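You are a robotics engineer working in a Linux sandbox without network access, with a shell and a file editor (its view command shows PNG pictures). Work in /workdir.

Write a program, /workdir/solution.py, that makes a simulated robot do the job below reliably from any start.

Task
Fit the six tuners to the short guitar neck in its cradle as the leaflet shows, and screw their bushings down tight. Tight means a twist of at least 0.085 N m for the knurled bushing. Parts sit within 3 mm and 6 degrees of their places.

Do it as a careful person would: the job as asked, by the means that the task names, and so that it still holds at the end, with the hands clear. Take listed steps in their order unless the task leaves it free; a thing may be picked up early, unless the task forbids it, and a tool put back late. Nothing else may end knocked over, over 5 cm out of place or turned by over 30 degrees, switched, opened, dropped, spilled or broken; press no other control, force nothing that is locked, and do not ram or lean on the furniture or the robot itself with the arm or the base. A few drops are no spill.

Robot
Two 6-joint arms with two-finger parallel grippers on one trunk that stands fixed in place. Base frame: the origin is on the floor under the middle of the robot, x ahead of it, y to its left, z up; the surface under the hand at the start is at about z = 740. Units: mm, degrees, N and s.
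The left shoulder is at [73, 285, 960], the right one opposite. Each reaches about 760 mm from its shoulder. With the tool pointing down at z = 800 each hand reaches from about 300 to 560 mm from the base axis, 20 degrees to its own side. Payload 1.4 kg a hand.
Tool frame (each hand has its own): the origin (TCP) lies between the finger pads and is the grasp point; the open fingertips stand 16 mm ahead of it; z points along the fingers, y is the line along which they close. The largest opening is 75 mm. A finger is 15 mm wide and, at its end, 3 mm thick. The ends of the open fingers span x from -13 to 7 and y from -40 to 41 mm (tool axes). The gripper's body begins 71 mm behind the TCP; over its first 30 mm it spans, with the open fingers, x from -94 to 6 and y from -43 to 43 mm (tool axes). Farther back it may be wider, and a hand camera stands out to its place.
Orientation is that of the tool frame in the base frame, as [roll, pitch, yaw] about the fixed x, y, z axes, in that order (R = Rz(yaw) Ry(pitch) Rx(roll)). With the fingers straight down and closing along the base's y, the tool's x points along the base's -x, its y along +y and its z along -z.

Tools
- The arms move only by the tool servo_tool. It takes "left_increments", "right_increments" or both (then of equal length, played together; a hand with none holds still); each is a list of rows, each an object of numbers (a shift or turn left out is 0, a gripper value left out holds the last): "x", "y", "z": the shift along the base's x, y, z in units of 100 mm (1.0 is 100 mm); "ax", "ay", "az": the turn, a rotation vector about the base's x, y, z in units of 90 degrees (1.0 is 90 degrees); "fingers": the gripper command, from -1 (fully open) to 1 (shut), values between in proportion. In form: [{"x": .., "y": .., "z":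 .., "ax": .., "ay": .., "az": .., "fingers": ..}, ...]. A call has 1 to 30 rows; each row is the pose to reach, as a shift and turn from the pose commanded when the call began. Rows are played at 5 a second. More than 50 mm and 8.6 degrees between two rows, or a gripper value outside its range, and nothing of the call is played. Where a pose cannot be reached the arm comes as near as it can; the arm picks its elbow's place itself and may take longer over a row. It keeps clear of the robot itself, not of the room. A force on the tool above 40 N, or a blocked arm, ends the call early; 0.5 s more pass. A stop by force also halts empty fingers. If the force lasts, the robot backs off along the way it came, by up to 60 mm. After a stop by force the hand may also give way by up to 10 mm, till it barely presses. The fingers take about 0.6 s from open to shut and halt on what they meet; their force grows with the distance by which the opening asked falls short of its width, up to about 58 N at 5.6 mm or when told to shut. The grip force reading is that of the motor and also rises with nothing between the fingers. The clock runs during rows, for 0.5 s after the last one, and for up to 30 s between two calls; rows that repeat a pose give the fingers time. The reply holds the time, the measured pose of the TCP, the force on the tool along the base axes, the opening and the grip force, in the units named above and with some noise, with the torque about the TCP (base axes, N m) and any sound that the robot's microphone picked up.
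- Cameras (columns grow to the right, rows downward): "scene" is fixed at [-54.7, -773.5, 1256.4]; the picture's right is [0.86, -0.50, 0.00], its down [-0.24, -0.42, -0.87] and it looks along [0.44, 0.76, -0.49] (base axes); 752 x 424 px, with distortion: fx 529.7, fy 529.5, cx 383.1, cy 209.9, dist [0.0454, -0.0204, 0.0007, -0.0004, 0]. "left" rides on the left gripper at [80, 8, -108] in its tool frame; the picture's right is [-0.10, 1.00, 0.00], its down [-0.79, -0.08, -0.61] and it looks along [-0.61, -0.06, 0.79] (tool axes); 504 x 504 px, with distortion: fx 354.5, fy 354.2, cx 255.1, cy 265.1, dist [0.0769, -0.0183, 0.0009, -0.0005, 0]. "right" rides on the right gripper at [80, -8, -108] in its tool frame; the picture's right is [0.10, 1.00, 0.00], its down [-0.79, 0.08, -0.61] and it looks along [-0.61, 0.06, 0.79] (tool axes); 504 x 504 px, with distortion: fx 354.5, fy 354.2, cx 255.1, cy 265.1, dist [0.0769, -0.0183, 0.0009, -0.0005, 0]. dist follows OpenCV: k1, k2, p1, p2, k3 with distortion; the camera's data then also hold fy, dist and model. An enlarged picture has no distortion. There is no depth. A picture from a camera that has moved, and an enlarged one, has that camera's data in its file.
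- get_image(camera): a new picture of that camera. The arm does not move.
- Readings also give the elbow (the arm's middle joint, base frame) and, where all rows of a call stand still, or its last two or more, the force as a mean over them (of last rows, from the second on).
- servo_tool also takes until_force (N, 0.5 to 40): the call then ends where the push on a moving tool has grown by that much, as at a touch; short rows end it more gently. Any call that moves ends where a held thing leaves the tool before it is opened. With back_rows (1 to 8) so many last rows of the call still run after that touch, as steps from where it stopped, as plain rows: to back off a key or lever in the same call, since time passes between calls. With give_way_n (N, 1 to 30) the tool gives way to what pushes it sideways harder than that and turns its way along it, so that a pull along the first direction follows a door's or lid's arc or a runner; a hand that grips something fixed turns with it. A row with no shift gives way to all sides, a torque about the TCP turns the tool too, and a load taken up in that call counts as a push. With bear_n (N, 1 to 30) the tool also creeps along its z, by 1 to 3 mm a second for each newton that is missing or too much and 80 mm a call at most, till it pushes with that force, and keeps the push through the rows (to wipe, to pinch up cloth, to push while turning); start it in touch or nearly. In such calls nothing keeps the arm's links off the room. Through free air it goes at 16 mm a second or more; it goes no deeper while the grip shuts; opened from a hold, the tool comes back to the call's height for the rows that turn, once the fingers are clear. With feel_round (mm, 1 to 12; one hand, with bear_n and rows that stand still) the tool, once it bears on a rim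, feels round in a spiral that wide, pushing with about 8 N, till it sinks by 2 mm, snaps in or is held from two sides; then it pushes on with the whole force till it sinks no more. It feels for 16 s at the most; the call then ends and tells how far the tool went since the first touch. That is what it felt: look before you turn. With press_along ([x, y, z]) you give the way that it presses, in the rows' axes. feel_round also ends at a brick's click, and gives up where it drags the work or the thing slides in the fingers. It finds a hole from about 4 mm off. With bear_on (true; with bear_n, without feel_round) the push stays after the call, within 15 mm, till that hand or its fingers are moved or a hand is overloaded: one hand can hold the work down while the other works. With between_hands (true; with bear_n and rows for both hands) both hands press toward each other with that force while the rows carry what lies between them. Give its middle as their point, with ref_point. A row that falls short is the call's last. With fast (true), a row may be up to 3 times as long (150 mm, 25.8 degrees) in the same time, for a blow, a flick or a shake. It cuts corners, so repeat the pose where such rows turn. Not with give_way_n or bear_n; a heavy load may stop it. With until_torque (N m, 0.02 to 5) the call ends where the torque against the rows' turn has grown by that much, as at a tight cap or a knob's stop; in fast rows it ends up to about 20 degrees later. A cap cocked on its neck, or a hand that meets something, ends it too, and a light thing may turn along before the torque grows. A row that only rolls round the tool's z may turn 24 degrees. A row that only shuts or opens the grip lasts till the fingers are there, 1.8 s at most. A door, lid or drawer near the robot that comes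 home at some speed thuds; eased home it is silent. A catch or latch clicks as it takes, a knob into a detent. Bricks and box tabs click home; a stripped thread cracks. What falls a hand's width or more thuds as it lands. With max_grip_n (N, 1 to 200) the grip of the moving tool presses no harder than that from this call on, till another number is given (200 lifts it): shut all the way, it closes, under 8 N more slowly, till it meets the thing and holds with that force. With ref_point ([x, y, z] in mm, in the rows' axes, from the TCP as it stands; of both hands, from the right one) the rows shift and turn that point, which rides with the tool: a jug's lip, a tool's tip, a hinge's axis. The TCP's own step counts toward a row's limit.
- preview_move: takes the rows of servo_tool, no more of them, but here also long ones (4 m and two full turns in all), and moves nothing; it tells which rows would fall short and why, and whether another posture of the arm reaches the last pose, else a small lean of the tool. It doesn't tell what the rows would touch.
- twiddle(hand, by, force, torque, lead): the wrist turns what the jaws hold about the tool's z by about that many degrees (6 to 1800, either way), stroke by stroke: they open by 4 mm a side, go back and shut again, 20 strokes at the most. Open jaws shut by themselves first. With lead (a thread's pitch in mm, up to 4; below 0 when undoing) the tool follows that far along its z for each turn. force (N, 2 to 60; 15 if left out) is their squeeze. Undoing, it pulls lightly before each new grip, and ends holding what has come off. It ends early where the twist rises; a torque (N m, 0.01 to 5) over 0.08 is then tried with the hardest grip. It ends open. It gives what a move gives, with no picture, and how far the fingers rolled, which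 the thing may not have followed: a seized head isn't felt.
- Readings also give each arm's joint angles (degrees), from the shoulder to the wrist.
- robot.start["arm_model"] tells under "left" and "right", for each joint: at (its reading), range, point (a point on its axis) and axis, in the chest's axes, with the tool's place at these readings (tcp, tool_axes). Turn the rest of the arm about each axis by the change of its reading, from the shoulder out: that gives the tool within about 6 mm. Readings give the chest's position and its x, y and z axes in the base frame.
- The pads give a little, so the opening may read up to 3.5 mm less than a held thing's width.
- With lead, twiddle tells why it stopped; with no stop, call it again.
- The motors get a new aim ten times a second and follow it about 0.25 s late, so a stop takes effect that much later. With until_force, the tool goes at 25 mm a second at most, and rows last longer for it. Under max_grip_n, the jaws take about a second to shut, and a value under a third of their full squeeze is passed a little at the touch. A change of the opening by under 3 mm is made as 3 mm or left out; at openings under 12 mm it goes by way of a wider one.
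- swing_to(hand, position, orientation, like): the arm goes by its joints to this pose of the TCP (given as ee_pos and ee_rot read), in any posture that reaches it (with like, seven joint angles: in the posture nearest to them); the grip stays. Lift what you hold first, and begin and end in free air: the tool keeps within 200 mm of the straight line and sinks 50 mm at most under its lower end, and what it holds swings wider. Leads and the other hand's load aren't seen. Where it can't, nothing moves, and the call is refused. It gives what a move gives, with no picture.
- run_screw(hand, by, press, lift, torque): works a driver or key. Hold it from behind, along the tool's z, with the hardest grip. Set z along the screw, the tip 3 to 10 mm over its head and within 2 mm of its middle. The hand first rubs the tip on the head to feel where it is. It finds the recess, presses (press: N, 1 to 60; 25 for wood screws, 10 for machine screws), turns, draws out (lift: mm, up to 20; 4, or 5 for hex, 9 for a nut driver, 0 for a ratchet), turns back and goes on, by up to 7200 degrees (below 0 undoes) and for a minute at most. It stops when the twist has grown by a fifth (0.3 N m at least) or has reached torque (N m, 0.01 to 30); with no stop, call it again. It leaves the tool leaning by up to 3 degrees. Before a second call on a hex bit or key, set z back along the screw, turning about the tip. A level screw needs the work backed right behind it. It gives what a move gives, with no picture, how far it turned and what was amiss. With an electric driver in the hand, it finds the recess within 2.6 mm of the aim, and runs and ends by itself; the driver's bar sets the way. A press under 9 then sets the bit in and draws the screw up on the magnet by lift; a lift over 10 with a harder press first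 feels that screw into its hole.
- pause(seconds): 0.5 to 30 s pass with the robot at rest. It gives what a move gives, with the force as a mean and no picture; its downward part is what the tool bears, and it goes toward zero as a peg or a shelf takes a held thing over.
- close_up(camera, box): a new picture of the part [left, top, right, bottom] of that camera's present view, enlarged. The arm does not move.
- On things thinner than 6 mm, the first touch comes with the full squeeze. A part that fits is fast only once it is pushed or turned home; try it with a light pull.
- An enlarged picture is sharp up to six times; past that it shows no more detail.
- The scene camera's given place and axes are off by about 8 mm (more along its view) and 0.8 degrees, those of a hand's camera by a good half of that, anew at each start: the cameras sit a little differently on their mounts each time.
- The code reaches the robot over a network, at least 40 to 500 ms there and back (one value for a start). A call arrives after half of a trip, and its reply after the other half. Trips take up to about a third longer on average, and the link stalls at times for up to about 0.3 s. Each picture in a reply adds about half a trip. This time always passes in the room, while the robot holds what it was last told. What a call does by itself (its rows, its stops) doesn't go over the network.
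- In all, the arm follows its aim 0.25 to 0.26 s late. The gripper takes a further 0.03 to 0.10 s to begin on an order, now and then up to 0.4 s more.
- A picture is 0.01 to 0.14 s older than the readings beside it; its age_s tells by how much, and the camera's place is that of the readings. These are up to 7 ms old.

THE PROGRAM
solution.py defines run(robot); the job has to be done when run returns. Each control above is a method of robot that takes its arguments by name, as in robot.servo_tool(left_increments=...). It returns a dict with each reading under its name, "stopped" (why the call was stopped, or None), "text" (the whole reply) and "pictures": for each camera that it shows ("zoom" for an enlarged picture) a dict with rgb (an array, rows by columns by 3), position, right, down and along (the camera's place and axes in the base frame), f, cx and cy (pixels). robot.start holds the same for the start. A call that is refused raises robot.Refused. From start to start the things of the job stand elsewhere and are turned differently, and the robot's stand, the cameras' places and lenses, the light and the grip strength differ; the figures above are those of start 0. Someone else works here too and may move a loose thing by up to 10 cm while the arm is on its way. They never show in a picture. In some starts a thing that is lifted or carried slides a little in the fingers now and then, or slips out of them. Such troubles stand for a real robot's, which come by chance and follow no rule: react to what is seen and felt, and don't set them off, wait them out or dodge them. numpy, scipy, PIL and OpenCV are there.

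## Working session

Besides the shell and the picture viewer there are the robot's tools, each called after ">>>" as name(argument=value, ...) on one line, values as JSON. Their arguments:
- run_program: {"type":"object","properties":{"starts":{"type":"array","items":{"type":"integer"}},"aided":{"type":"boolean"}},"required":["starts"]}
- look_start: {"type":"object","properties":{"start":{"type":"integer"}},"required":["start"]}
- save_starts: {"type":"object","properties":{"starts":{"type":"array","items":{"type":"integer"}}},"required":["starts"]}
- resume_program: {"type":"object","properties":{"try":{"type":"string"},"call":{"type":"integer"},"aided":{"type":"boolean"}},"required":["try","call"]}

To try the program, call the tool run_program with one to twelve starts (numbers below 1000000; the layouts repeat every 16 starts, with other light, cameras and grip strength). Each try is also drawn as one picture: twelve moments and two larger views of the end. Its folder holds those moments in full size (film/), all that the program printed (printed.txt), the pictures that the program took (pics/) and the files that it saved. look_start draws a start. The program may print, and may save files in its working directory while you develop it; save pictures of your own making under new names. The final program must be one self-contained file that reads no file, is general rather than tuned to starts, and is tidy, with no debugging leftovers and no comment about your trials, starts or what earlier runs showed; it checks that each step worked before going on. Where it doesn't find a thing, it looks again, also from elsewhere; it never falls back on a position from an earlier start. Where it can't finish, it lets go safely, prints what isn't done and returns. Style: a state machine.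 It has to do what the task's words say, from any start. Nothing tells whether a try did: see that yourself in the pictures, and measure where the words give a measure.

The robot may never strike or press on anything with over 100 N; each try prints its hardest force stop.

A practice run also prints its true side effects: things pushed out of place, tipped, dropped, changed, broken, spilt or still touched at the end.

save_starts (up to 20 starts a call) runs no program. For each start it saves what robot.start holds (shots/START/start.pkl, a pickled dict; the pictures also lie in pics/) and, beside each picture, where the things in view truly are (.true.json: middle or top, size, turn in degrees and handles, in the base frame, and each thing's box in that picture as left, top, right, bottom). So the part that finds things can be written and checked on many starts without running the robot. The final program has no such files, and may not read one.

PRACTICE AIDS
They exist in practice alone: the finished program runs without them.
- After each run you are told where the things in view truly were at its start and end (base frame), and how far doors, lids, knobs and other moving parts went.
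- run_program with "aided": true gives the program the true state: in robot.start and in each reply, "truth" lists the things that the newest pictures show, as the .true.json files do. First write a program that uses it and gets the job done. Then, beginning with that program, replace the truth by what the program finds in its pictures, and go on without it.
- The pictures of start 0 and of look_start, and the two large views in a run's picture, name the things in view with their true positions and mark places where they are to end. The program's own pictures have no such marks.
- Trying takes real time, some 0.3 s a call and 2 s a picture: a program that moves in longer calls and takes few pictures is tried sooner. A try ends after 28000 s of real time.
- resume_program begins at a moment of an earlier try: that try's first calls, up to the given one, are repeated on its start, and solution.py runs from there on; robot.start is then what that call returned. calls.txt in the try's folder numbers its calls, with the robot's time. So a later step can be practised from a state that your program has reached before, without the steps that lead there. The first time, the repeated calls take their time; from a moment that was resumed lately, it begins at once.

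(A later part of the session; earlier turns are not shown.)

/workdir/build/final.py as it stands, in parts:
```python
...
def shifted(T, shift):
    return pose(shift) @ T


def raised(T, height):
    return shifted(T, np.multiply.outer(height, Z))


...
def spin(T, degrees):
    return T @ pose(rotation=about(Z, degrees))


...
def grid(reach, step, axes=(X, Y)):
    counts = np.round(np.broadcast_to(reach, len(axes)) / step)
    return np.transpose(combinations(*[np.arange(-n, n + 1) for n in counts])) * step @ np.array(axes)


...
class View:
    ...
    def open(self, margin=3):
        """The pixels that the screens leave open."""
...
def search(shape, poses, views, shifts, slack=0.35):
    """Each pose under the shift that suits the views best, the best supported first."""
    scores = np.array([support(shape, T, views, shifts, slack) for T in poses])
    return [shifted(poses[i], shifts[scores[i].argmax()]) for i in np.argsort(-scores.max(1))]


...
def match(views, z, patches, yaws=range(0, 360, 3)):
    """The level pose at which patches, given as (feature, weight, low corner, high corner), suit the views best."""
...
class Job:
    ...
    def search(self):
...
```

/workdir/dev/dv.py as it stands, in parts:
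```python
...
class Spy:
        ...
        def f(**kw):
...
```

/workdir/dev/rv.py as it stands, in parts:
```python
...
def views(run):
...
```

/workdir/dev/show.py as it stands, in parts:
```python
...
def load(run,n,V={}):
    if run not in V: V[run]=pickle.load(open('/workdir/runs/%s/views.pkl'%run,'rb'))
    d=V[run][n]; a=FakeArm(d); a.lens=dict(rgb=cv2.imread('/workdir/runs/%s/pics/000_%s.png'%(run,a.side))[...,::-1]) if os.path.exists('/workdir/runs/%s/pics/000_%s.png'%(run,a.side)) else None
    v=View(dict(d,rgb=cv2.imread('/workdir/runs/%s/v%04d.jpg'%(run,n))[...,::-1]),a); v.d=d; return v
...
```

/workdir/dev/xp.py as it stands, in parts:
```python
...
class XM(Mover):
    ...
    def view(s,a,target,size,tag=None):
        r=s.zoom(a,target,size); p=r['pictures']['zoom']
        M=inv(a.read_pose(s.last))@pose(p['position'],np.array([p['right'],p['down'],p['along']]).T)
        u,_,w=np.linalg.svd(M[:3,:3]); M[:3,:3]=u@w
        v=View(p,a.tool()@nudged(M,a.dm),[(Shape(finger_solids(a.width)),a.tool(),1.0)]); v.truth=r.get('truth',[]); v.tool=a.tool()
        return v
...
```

View /workdir/tmp/a.png

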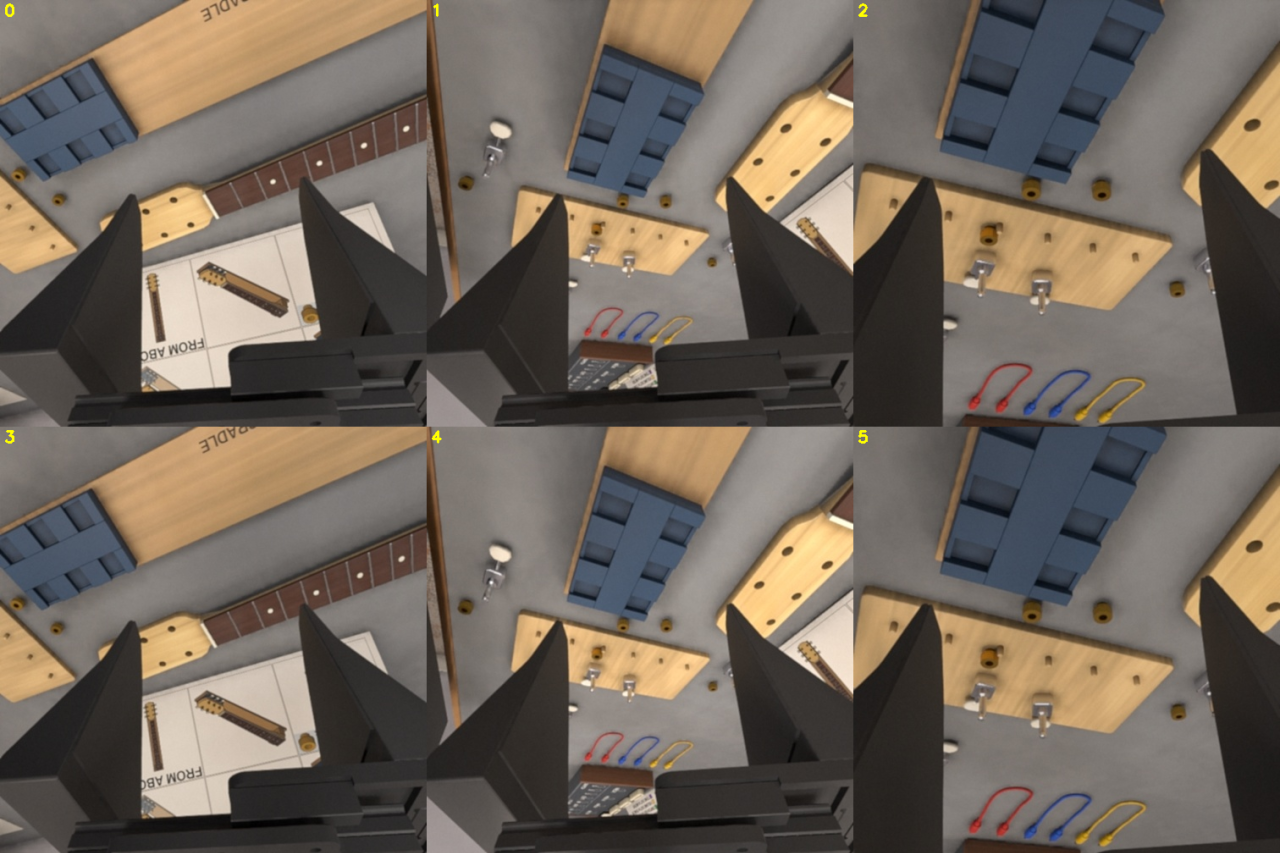

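```bash
cd /workdir/dev; grep -h "sound" ../runs/05[89]*/log.txt | sed 's/^ *\[[0-9]*\]//' | sort | uniq -c; cat > e7.py <<'E'
from show import *
import glob
def find2(view,spread):
    rough = match([view], BLOCK_TOP - 4, CRADLE_PATCHES, range(-90, 90, 3))
    nearer = shifted(raised(rough, 4), np.outer((-0.07, 0, 0.07), view.eye - rough[:3, 3]))
    starts = [search(CRADLE, spin(T, range(-6, 7, 2)), [view], grid(12, 1.5), 1.5)[0] for T in nearer]
    return [fit(CRADLE, T, [view], spread, (6, 4, 3, 2, 1.5, 1, 1, 0.5, 0.5)) for T in starts]
out=[]
for p in sorted(glob.glob('/workdir/runs/05[489]_*/views.pkl')):
    run=p.split('/')[-2]; V=pickle.load(open(p,'rb'))
    if len(V)<60: continue
    ns=[n for n,d in enumerate(V[:40]) if not d['size'] and any(f[0]=='CRADLE' for f in d['fits'])]
    row=[]
    for n in ns:
        v=load(run,n); r=[f.support for f in find2(v,(15,15,15,6,6,6))]; out.append(r)
        if max(r)-r[1]>.05 or max(r)<.5: print(run,n,np.round(r,2))
out=np.array(out); print(len(out),np.percentile(out[:,1],[0,2,10,50]),np.percentile(out.max(1),[0,2,10,50]))
E
time python3 e7.py; grep -c . /dev/null; python3 - <<'E'
import glob,pickle,numpy as np
for p in sorted(glob.glob('/workdir/runs/05[89]_*/views.pkl')):
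    V=pickle.load(open(p,'rb'))
    s=[max(f[2] for f in d['fits']) for d in V[:40] if d['fits'] and all(f[0]=='CRADLE' for f in d['fits'])]
    print(p[14:26],len(s),np.sort(s)[:3].round(2),end=' | ')
E
```

```text
054_start18 1 [0.49 0.49 0.49]
054_start18 16 [0.57 0.36 0.31]
054_start21 1 [0.48 0.48 0.48]
054_start22 1 [0.36 0.48 0.48]
054_start25 1 [0.3  0.48 0.48]
054_start26 1 [0.49 0.49 0.36]
054_start27 16 [0.49 0.49 0.23]
054_start30 16 [0.5  0.5  0.27]
058_start100 0 [0.49 0.49 0.49]
058_start100 16 [0.49 0.49 0.31]
058_start101 1 [0.47 0.47 0.47]
058_start101 16 [0.3  0.44 0.58]
058_start102 1 [0.49 0.49 0.49]
058_start104 1 [0.47 0.47 0.47]
058_start105 0 [0.34 0.5  0.5 ]
058_start105 1 [0.32 0.49 0.49]
058_start107 16 [0.5 0.5 0.5]
058_start111 1 [0.5 0.5 0.5]
059_start112 4 [0.27 0.33 0.54]
059_start112 22 [0.35 0.5  0.5 ]
059_start115 0 [0.48 0.48 0.37]
059_start118 1 [0.46 0.46 0.46]
059_start119 1 [0.37 0.48 0.48]
059_start122 1 [0.49 0.49 0.35]
059_start125 16 [0.49 0.49 0.28]
059_start138 1 [0.47 0.47 0.31]
112 [0.33 0.44 0.48 0.53] [0.46 0.47 0.49 0.54]
0
058_start100 25 [0.51 0.52 0.52] | 058_start101 25 [0.49 0.56 0.57] | 058_start102 25 [0.51 0.56 0.56] | 058_start103 25 [0.53 0.54 0.56] | 058_start104 25 [0.48 0.5  0.52] | 058_start105 25 [0.51 0.52 0.52] | 058_start106 25 [0.53 0.54 0.55] | 058_start107 25 [0.51 0.53 0.55] | 058_start108 25 [0.56 0.58 0.58] | 058_start109 25 [0.54 0.55 0.57] | 058_start110 25 [0.53 0.59 0.59] | 058_start111 25 [0.5  0.51 0.51] | 059_start112 29 [0.33 0.34 0.51] | 059_start113 25 [0.54 0.55 0.56] | 059_start114 25 [0.53 0.55 0.55] | 059_start115 25 [0.51 0.53 0.54] | 059_start117 25 [0.53 0.58 0.58] | 059_start118 25 [0.48 0.53 0.55] | 059_start119 25 [0.5  0.56 0.56] | 059_start122 25 [0.51 0.53 0.54] | 059_start123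 25 [0.51 0.56 0.57] | 059_start125 25 [0.51 0.53 0.55] | 059_start126 25 [0.2  0.52 0.57] | 059_start138 25 [0.48 0.52 0.52] | 
real	2m18.181s
user	2m10.211s
sys	0m3.581s
```

```bash
cd /workdir; ls; ls src; wc -l src/*; cat src/1_geometry.py src/2_arm.py
```

```text
build
dev
pics
runs
shots
solution.py
src
start0
tmp
1_geometry.py
2_arm.py
3_vision.py
4_models.py
4b_kinds.py
5_motion.py
6_finding.py
7_scene.py
8_planning.py
9_job.py
   117 src/1_geometry.py
   139 src/2_arm.py
   251 src/3_vision.py
   176 src/4_models.py
    55 src/4b_kinds.py
   254 src/5_motion.py
   175 src/6_finding.py
   293 src/7_scene.py
   231 src/8_planning.py
   581 src/9_job.py
  2272 total
"""Fits six tuners to a short guitar neck in its cradle and screws their bushings tight.

Lengths are in mm, angles in degrees, poses are 4 x 4 matrices in the base frame. The arms are
calibrated against the cradle's blue block, things are located by fitting the edges of their
shapes to the hand cameras' pictures, and a state machine (Job) works through the leaflet.
"""
from collections import namedtuple
from copy import copy
from enum import Enum
from functools import lru_cache
from itertools import product

import cv2
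import numpy as np
from scipy.spatial import ConvexHull
from scipy.spatial.transform import Rotation

X, Y, Z = np.eye(3)
DOWN = np.diag([-1.0, 1.0, -1.0])
TABLE = 740.0


class Trouble(Exception):
    """A step did not work out; the job looks again and goes on from what it finds."""


# ---------------------------------------------------------------- poses

def turn(vector):
    """Rotation matrices for rotation vectors."""
    v = np.radians(np.asarray(vector, float))
    return Rotation.from_rotvec(v.reshape(-1, 3)).as_matrix().reshape(v.shape[:-1] + (3, 3))


def about(axis, degrees):
    return turn(np.multiply.outer(degrees, axis))


def turn_of(matrix):
    return Rotation.from_matrix(matrix).as_rotvec(degrees=True)


def pose(position=(0, 0, 0), rotation=np.eye(3)):
    position, rotation = np.asarray(position, float), np.asarray(rotation, float)
    out = np.zeros(np.broadcast_shapes(position.shape[:-1], rotation.shape[:-2]) + (4, 4))
    out[..., :3, :3], out[..., :3, 3], out[..., 3, 3] = rotation, position, 1
    return out


def inv(T):
    return np.linalg.inv(T)


def apply(T, points):
    points = np.asarray(points, float)
    if points.ndim == 1:
        return T[..., :3, :3] @ points + T[..., :3, 3]
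    return points @ np.swapaxes(T[..., :3, :3], -1, -2) + T[..., None, :3, 3]


def shifted(T, shift):
    return pose(shift) @ T


def raised(T, height):
    return shifted(T, np.multiply.outer(height, Z))


def nudged(T, step):
    return pose(T[..., :3, 3] + step[..., :3], turn(step[..., 3:]) @ T[..., :3, :3])


def gap(A, B):
    """The shift and turn that lead from pose A to pose B."""
    rotation = B[..., :3, :3] @ np.swapaxes(A[..., :3, :3], -1, -2)
    return np.concatenate([B[..., :3, 3] - A[..., :3, 3], turn_of(rotation)], -1)


def length(v):
    return np.linalg.norm(v, axis=-1)


def unit(v):
    return v / np.maximum(length(v), 1e-9)[..., None]


def angle(a, b):
    return np.degrees(np.arccos(np.clip((unit(a) * unit(b)).sum(-1), -1, 1)))


def bearing(v):
    return np.degrees(np.arctan2(v[..., 1], v[..., 0]))


def tilt(T):
    return angle(T[..., :3, 2], Z)


def spin(T, degrees):
    return T @ pose(rotation=about(Z, degrees))


def hand(yaw=0, lean=0, roll=0):
    """The tool's rotation: fingers down, leaning forward about the line along which they close."""
    return about(Z, yaw) @ about(Y, -np.asarray(lean)) @ about(X, roll) @ DOWN


def combinations(*values):
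    """One flat array for each list of values, holding every combination."""
    return [column.ravel() for column in np.meshgrid(*values, indexing="ij")]


def grid(reach, step, axes=(X, Y)):
    counts = np.round(np.broadcast_to(reach, len(axes)) / step)
    return np.transpose(combinations(*[np.arange(-n, n + 1) for n in counts])) * step @ np.array(axes)


# ---------------------------------------------------------------- arms

ARM_BASE = {"left": np.array([60.0, 300.0, 960.0]), "right": np.array([60.0, -300.0, 960.0])}
JOINT_LOW = np.array([-148, -88, 16.5, -88, -88, -118])
JOINT_HIGH = np.array([148, 118, 175, 88, 88, 118.0])
STRAIGHT, FOLDING = np.degrees(np.arctan2(60, 245)), np.array([0, -0.5, 1, -0.5, 0, 0])
WRIST_TO_TCP = np.array([44, 0, 166.3])
FRICTION_LAG = np.array([0.12, 0.33, 0.28, 0.7, 0.48, 0.65])
BACKLASH = 0.06
SAG = np.array([0, 0.05, 0.02, 0.55, 0.7, 0])
HOME = np.array([0, 20, 100, 60, 0, 0.0])
OPEN = 75.0
# Likely size of an arm's errors: joint offsets, further sag per N m, shift of its tool, turn of its stand,
# shift and turn of its camera.
ERROR_SPREAD = np.concatenate([(1, 1, 1, 4, 2, 3), (0.01, 0.04, 0.04, 0.3, 0.4, 0.01),
                               (15, 8, 8, 0.5, 1.5, 0.01), (4, 4, 4, 0.6, 0.6, 0.6)])


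def chain(side, q):
    """Joint origins, joint axes and tool pose for joint angles q."""
    q = np.asarray(q, float)
    R1 = about(Z, q[..., 0])
    R2 = R1 @ about(Y, q[..., 1])
    R3 = R2 @ about(Y, q[..., 2] - 90)
    R4 = R3 @ about(Y, q[..., 3] - 90)
    R5 = R4 @ about(X, -q[..., 4])
    R6 = R5 @ about(Z, -q[..., 5]) @ DOWN
    shoulder = ARM_BASE[side] + R1 @ [20, 0, 0]
    elbow = shoulder + R2 @ [0, 0, 264]
    knuckle = elbow + R3 @ [245, 0, 60]
    wrist = knuckle + R4 @ [0, 0, -74]
    origins = np.stack([np.broadcast_to(ARM_BASE[side], wrist.shape), shoulder, elbow, knuckle, wrist, wrist], -2)
    axes = np.stack([R1[..., 2], R1[..., 1], R1[..., 1], R1[..., 1], -R4[..., 0], -R5[..., 2]], -2)
    return origins, axes, pose(wrist + R6 @ WRIST_TO_TCP, R6)


def forward(side, q):
    return chain(side, q)[2]


def inverse(side, T):
    """Joint angles for tool poses; where the arm is too short, it stretches out toward them."""
    R = T[..., :3, :3]
    wrist = T[..., :3, 3] - R @ WRIST_TO_TCP - ARM_BASE[side]
    q1 = bearing(wrist)
    M = about(Z, -q1) @ R @ DOWN
    pitch = np.arctan2(M[..., 0, 2], M[..., 2, 2])
    u = np.hypot(wrist[..., 0], wrist[..., 1]) - 20 + 74 * np.sin(pitch)
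    v = wrist[..., 2] + 74 * np.cos(pitch)
    forearm = np.hypot(245, 60)
    bend = np.arccos(np.clip((u * u + v * v - 264 ** 2 - forearm ** 2) / (2 * 264 * forearm), -1, 0.999))
    q2 = np.arctan2(u, v) - np.arctan2(forearm * np.sin(bend), 264 + forearm * np.cos(bend))
    q3 = bend + np.radians(STRAIGHT)
    q5, q6 = np.arcsin(np.clip(M[..., 1, 2], -1, 1)), -np.arctan2(M[..., 1, 0], M[..., 1, 1])
    return np.stack([q1, *np.degrees([q2, q3, pitch + np.pi - q2 - q3, q5, q6])], -1)


def gravity(origins, axes, tool):
    """Torque of the arm's own weight on each joint, N m."""
    links = (origins[..., 1:4, :] + origins[..., 2:5, :]) / 2
    wrist_and_hand = origins[..., 4:, :] + np.array([[20], [80]]) * tool[..., None, :3, 2]
    weights = np.triu(np.ones((6, 5)), -1) * np.array([1.4, 1.0, 0.45, 0.4, 0.6]) * 9.81e-3
    levers = weights @ np.concatenate([links, wrist_and_hand], -2) - weights.sum(1)[:, None] * origins
    return (np.cross(levers, -Z) * axes).sum(-1)


def joint_step(origins, axes, tool, shift):
    """The turns of the joints that would shift the tool, were its motion linear in them."""
    motion = np.concatenate([np.cross(axes, tool[..., None, :3, 3] - origins), 1000 * axes], -1)
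    damped = motion @ np.swapaxes(motion, -1, -2) + 100 * np.eye(6)
    return np.degrees(np.linalg.solve(damped, motion[..., :3] @ shift[:, None])[..., 0])


def camera_pose(picture):
    u, _, v = np.linalg.svd(np.transpose([picture["right"], picture["down"], picture["along"]]))
    return pose(picture["position"], u @ v)


class ArmModel:
    """One arm's readings, and the errors that lie between them and where the tool really is."""

    def __init__(self, side, start):
        self.side = side
        self.errors, self.slack = np.zeros(len(ERROR_SPREAD)), np.zeros(6)
        self.given_mount = inv(self.read_pose(start)) @ camera_pose(start["pictures"][side])
        self.q = inverse(side, self.read_pose(start))
        self.note(start)

    def read_pose(self, reply):
        rotation = Rotation.from_euler("xyz", reply[self.side + "_ee_rot"], degrees=True)
        return pose(reply[self.side + "_ee_pos"], rotation.as_matrix())

    def note(self, reply):
        self.note_pose(self.read_pose(reply))
        self.width = reply[self.side + "_gripper_width"]
        self.force = np.array(reply.get(self.side + "_mean force", reply[self.side + "_wrist_force"]))
        self.torque = np.array(reply[self.side + "_wrist_torque"])

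    def note_pose(self, T):
        q = inverse(self.side, T)
        self.slack = np.clip(self.slack + (q - self.q) / 0.15, -1, 1)
        self.q = q

    def real(self, q):
        """The angles at which the joints really stand for readings q."""
        links = chain(self.side, q)
        return q + self.errors[:6] + (SAG + self.errors[6:12]) * gravity(*links) + joint_step(*links, self.errors[12:15])

    def stand(self):
        return pose(ARM_BASE[self.side], turn(self.errors[15:18])) @ pose(-ARM_BASE[self.side])

    def tool_at(self, q, slack=0):
        return self.stand() @ forward(self.side, self.real(q) - BACKLASH * slack)

    def tool(self):
        return self.tool_at(self.q, self.slack)

    def mount(self):
        return nudged(self.given_mount, self.errors[18:])

    def joints(self, T):
        """The joint readings at which the tool really has the given poses, or comes nearest to them.

        The elbow's error grows in inverse proportion to its bend, which makes a quadratic equation for the bend."""
        real = inverse(self.side, inv(self.stand()) @ T)
        q = inverse(self.side, shifted(inv(self.stand()) @ T, -self.errors[12:15])) - self.errors[:6]
        for _ in range(2):
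            error = self.real(q) - q
            half, pull = (real[..., 2:3] - STRAIGHT) / 2, error[..., 2:3] * (q[..., 2:3] - STRAIGHT)
            bend = np.sqrt(np.maximum(half ** 2, pull)) + np.sqrt(np.maximum(half ** 2 - pull, 0))
            q = real - error + (bend + error[..., 2:3] - 2 * half) * FOLDING
        return q

    def margin(self, T):
        """How far the joints stay from their limits at the given poses; below zero where out of reach."""
        q = self.joints(T)
        q = np.array([q, self.real(q)])
        short = length((self.stand() @ forward(self.side, q[1]) - T)[..., :3, 3])
        return np.minimum(np.minimum(q - JOINT_LOW, JOINT_HIGH - q).min((0, -1)), np.where(short > 1.5, -short, np.inf))
```

```bash
cd /workdir; cat src/5_motion.py
```

```text
# ---------------------------------------------------------------- moving and looking

ROW = np.array([47.0, 8.3])
CLUTTER = TABLE + 45
SIGHT = unit(np.array([0, -0.3, 1]))
WRIST_BALL = 44 * unit(grid(1, 1, (X, Y, Z)))


def strides(steps):
    """The sizes of shifts and turns."""
    return np.stack([length(steps[..., :3]), length(steps[..., 3:])], -1)


def between(side, waypoints, stride):
    """Joint angles from the first waypoint through the others, in steps no longer than the stride.

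    The steps get shorter as the elbow straightens, where the arm is slow to settle and feels its own friction most."""
    path = []
    for a, b in zip(waypoints, waypoints[1:]):
        fine = np.linspace(a, b, 17)
        tools = forward(side, fine)
        effort = np.c_[strides(gap(tools[:-1], tools[1:])) / stride, np.abs(np.diff(700 / np.maximum(fine[:, 2], 15)))]
        done = np.r_[0, np.cumsum(effort.max(1) + 1e-9)]
        shares = np.interp(np.linspace(0, done[-1], int(done[-1]) + 2)[1:], done, np.linspace(0, 1, 17))
        path.extend(a + np.outer(shares, b - a))


class Arm(ArmModel):
    """An arm's controls, in terms of where its tool really is."""

    def __init__(self, side, robot):
        super().__init__(side, robot.start)
        self.robot = robot
        self.lens = robot.start["pictures"][side]
        self.aim, self.lag = self.q.copy(), FRICTION_LAG.copy()
        self.goal = self.tool()
        self.load = np.zeros((0, 3))

    def call(self, control, **arguments):
        reply = getattr(self.robot, control)(**arguments)
        self.note(reply)
        return reply

    def play(self, aims, opening=None, **options):
        """Sends joint aims as rows; tells whether the arm got through them without reaching a torque asked for."""
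        aims = np.clip(aims, JOINT_LOW - [0, 0, 2, 0, 0, 0] + 0.3, JOINT_HIGH - 0.3)
        aims = between(self.side, [self.aim, *aims], ROW * (2.9 if options.get("fast") else 1))
        for first in range(0, len(aims), 30):
            chunk = aims[first:first + 30]
            steps = gap(forward(self.side, self.aim), forward(self.side, chunk)) / np.repeat([100, 90], 3)
            fingers = {} if opening is None else {"fingers": 1 - 2 * opening / OPEN}
            rows = [dict(zip(("x", "y", "z", "ax", "ay", "az"), step), **fingers) for step in steps.tolist()]
            reply = self.call("servo_tool", **{self.side + "_increments": rows}, **options)
            if reply["stopped"] or "out of reach" in reply["text"]:
                self.aim, self.goal = self.q.copy(), self.tool()
                if "until_torque" in options and reply["stopped"]:
                    return False
                raise Trouble(f"the {self.side} arm was stopped: {reply['stopped'] or 'out of reach'}")
            self.aim = chunk[-1]
        return True

    def follow(self, path, hold=1, free=True, **options):
        """Runs through joint angles, leading each joint by what its friction holds it back."""
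        heading, aims = np.zeros(6), []
        for q, step in zip(path, np.diff(self.real(np.array([self.q, *path])), axis=0)):
            heading = np.clip(heading + step / 0.4, -1, 1)
            aims.append(q + (self.lag + BACKLASH) * heading)
        if not self.play(aims + aims[-1:] * hold, **options):
            return False
        self.goal = self.tool_at(path[-1])
        if free:
            surprise = np.clip(self.aim - self.q - self.lag * heading, -1.5, 1.5)
            self.lag = np.clip(self.lag + 0.1 * surprise * heading, 0.5 * FRICTION_LAG, 2 * FRICTION_LAG)
            self.aim = self.aim - 0.3 * surprise
        return True

    def straight(self, start, end, stride):
        step = gap(start, end)
        count = int((strides(step) / (stride, 5)).max()) + 1
        poses = nudged(start, np.outer(np.arange(1, count + 1) / count, step))
        if self.margin(poses).min() < -4.5:
            raise Trouble(f"a place is out of the {self.side} arm's reach")
        return self.joints(poses)

    def line(self, T, stride=20, **options):
        self.follow(self.straight(self.tool_at(self.q), T, stride), **options)

    def creep(self, T, gain=0.6, stride=3, hold=1, **options):
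        """Goes on from the last goal to T, making up for a share of what that goal was missed by."""
        lead = self.aim - self.joints(nudged(self.goal, gain * gap(self.goal, self.tool())))
        aims = list(self.straight(self.goal, T, stride) + lead)
        self.goal = T
        self.play(aims + aims[-1:] * hold, **options)

    def grip(self, opening, **options):
        self.play([self.aim] * 2, opening, **options)

    def body(self, *openings):
        return np.vstack([hand_skin(*[round(width) for width in openings or [self.width]]), self.load])

    def room(self, relief, tools, body, margin):
        """For each tool pose, how far hand and wrist stay above everything."""
        origins, axes, _ = chain(self.side, inverse(self.side, tools))
        joints = np.stack([origins[:, 3], origins[:, 4], origins[:, 4] - 65 * axes[:, 4]], 1)[:, :, None] + WRIST_BALL
        wrist = (joints[..., 2] - relief.under(joints, margin)).min((1, 2))
        apart = length(tools[:, :2, 3] - ARM_BASE[self.side][:2] * [1, -1]) - 240
        return np.min([relief.room(tools, body, margin), wrist, apart, self.leeway(tools, body) - margin], axis=0)

    def leeway(self, tools, body):
        """How far the hand stays from the trunk, really and by the readings that the robot's own guard goes by."""
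        leeway, near = np.full(len(tools), np.inf), tools[:, 0, 3] < 360
        if near.any():
            points = apply(np.stack([tools[near], forward(self.side, self.joints(tools[near]))]), body)
            depth, close = np.full(points.shape[:-1], -60.0), points[..., 0] < 220
            depth[close] = TRUNK.depth(points[close])
            leeway[near] = -depth.max((0, 2)) - 4
        return leeway

    def roomy(self, relief, tools, body):
        """For each tool pose, whether the arm may pass through it at speed, when it strays from its path."""
        return np.minimum(self.room(relief, tools, body[::5], 25), apply(tools, body[::5])[..., 2].min(1) - CLUTTER) > 15

    def exits(self, tool, relief, body):
        """Ways from a tool pose to where it is roomy, as joint angles: straight, but for joints at their limits."""
        start, outward = self.joints(tool), (tool[:3, 3] - ARM_BASE[self.side]) * [1, 1, 0]
        limits = np.minimum(JOINT_LOW + 2, start), np.maximum(JOINT_HIGH - 2, start)
        rise, share = combinations([0, 20, 45, 80, 120, 170, 230], [0, 0.15, 0.4, 1])
        for shift in np.outer(rise, Z) + np.outer(share, unit(outward) * (350 - length(outward))):
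            steps = np.linspace(0, 1, int(np.ceil(length(shift) / 25)) + 1)
            way = np.clip(self.joints(shifted(tool, np.outer(steps, shift))), *limits)
            if self.roomy(relief, self.tool_at(way[-1:]), body)[0] and np.abs(np.diff(way, axis=0)).max(initial=0) < 15:
                room = self.room(relief, self.tool_at(way), body[::2], 5)
                if room.min() >= min(room[0], 10):
                    yield way

    def travel(self, T, relief, opening=None):
        """Goes to T: slowly out of close quarters and into them, and quickly in between."""
        openings = self.width, opening or self.width
        exits = [list(self.exits(end, relief, self.body(width))) for end, width in zip((self.tool_at(self.q), T), openings)]
        for out, back in sorted(product(*exits), key=lambda ways: len(ways[0]) + len(ways[1])):
            corners = out[-1], back[-1]
            if self.roomy(relief, self.tool_at(between(self.side, corners, (20, 6))), self.body(*openings)).all():
                if len(out) > 1:
                    self.follow(out[1:], hold=0)
                path = [*between(self.side, corners, (60, 13)), back[-1], *back[::-1]]
                self.follow(path, 5 if path[-1][2] < 45 else 1 + (len(back) > 1), opening=opening, fast=True)
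                return
        raise Trouble(f"there is no clear way for the {self.side} arm")

    def take_charge(self):
        """Makes the commanded pose a known one."""
        T = forward(self.side, self.q)
        self.call("swing_to", hand=self.side, position=T[:3, 3].tolist(),
                  orientation=Rotation.from_matrix(T[:3, :3]).as_euler("xyz", degrees=True).tolist())
        self.aim = inverse(self.side, T)

    def eyes(self, tools):
        return apply(tools, self.mount()[:3, 3])

    def viewpoints(self, point, rotations, distances):
        """Tool poses from which the camera sees a point just clear of the fingertips."""
        spots = apply(self.mount(), np.outer(distances, SIGHT))
        return pose(point - np.einsum("nij,nj->ni", rotations, spots), rotations)

    def vantage(self, point, distance, relief, unlike=()):
        """The cost and tool pose of the best view of a point, from other directions than the given eyes."""
        yaw, lean, stretch = combinations(range(-180, 180, 15), range(-30, 46, 15), (0.8, 1, 1.25, 1.55))
        tools = self.viewpoints(point, hand(yaw, lean), distance * stretch)
        eyes = self.eyes(tools)
        cost = ((angle(eyes - point, Z) - 15) / 20) ** 2 + 12 * np.log(stretch) ** 2 + self.journey(tools)
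        for eye in unlike:
            cost += np.maximum(45 - angle(eyes - point, eye - point), 0) / 5
        cost[(self.margin(tools) < 3) | relief.hides(point, eyes, 10)] = np.inf
        best = np.argsort(cost)[:150]
        cost = np.where(self.room(relief, tools[best], self.body(OPEN), 10) > 15, cost[best], np.inf)
        return cost.min(), tools[best[cost.argmin()]]

    def journey(self, tools):
        """Roughly how long it takes to get to each tool pose, in units of two seconds."""
        q = self.joints(tools)
        straightening = np.abs(70 / np.maximum(q[..., 2], 15) - 70 / self.q[2])
        return np.maximum(np.abs((q - self.q) / [90, 90, 90, 120, 120, 160]).max(-1), straightening)

    def look(self, point=None, size=None):
        """A picture of everything in view, or an enlarged one of the given size round a point."""
        side = self.lens["rgb"].shape[1]
        middle, half = np.full(2, side / 2), side / 2
        if point is not None:
            c = apply(inv(self.tool() @ self.mount()), point)
            flat = c[:2] / c[2]
            half = np.clip(self.lens["f"] * size / c[2] / 2, side / 12, side / 2)
            middle = self.lens["f"] * flat * (1 + self.lens["dist"][0] * flat @ flat) + [self.lens["cx"], self.lens["cy"]]
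        corner, width = np.clip(np.rint(middle - half), 0, side - round(2 * half)), round(2 * half)
        reply = self.robot.close_up(camera=self.side, box=[int(v) for v in (*corner, *(corner + width))])
        picture = reply["pictures"]["zoom"]
        self.note_pose(camera_pose(picture) @ inv(self.given_mount))
        return View(picture, self)


# ---------------------------------------------------------------- calibration

Sighting = namedtuple("Sighting", "arm q slack seen weight of_cradle")


def sighting(view, found, of_cradle):
    """Where a view shows the cradle or the hand's own fingers, as seen from its camera."""
    floor = np.repeat([0.25, 0.06] if of_cradle else [0.1, 0.1], 3)
    spread = inv(found.certainty + 1e-4 * np.eye(6)) + np.diag(floor ** 2)
    return Sighting(view.arm, view.q, view.slack, inv(view.camera) @ found.pose, np.linalg.cholesky(inv(spread)).T, of_cradle)


def calibrate(sightings, cradle):
    """Sets the arms' errors and the cradle's place so that the sightings agree; gives each one's misfit."""
    arms = list(dict.fromkeys(s.arm for s in sightings))
    groups = [[np.array(column) for column in list(zip(*[s for s in sightings if s.arm is arm]))[1:]] for arm in arms]
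    start = cradle.pose

    def misfits(x):
        cradle.pose, misses = nudged(start, np.r_[x[:2], 0, 0, 0, x[2]]), []
        for arm, errors, (q, slack, seen, weight, of_cradle) in zip(arms, x[3:].reshape(len(arms), -1), groups):
            arm.errors = errors * ERROR_SPREAD
            tools = arm.tool_at(q, slack)
            miss = gap(tools @ arm.mount() @ seen, np.where(of_cradle[:, None, None], cradle.pose, tools))
            misses.append(np.einsum("nij,nj->ni", weight, miss))
        at_home = [gap(arm.tool_at(HOME), forward(arm.side, HOME)) * [0.5, 0.5, 0.2, 0, 0, 0] for arm in arms]
        return np.vstack(misses + at_home)

    x = np.concatenate([np.zeros(3), *[arm.errors / ERROR_SPREAD for arm in arms]])
    prior = np.diag(np.arange(len(x)) >= 3)
    for tolerance in (1e3, 8, 4):
        miss = misfits(x)
        slopes = np.array([(misfits(x + step) - miss).ravel() / 1e-3 for step in 1e-3 * np.eye(len(x))])
        trusted = slopes * np.repeat(1 / (1 + (length(miss) / tolerance) ** 2), 6)
        x = x - np.linalg.solve(trusted @ slopes.T + prior, trusted @ miss.ravel() + prior @ x)
    return length(misfits(x))[:len(sightings)]


def calibration_tour(arm, point, relief, count):
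    """Tool poses that look at a point with joint angles as unlike as can be, the plainest one first."""
    yaw, lean, roll, distance = combinations(range(-150, 151, 15), (-25, -10, 5, 20, 35), (-25, 0, 25), (170, 220, 300))
    tools = arm.viewpoints(point, hand(yaw, lean, roll), distance)
    eyes = arm.eyes(tools)
    slant = angle(eyes - point, Z)
    tools = tools[(arm.margin(tools) > 10) & (arm.joints(tools)[:, 2] > 48) & (slant > 15) & (slant < 55) & (eyes[:, 0] > 150)]
    tools = tools[arm.room(relief, tools, arm.body(OPEN), 10) > 25]
    q = arm.joints(tools)
    traits = q / [15, 15, 20, 25, 20, 60]
    tour = [np.argmin(np.abs(q[:, 4:]).sum(1) + length(tools[:, :3, 3] - point - 200 * Z))]
    while len(tour) < count:
        tour.append(length(traits[:, None] - traits[tour]).min(1).argmax())
    for k in range(1, count):
        tour[k:] = sorted(tour[k:], key=lambda i: length(traits[i] - traits[tour[k - 1]]))
    return tools[tour]
```

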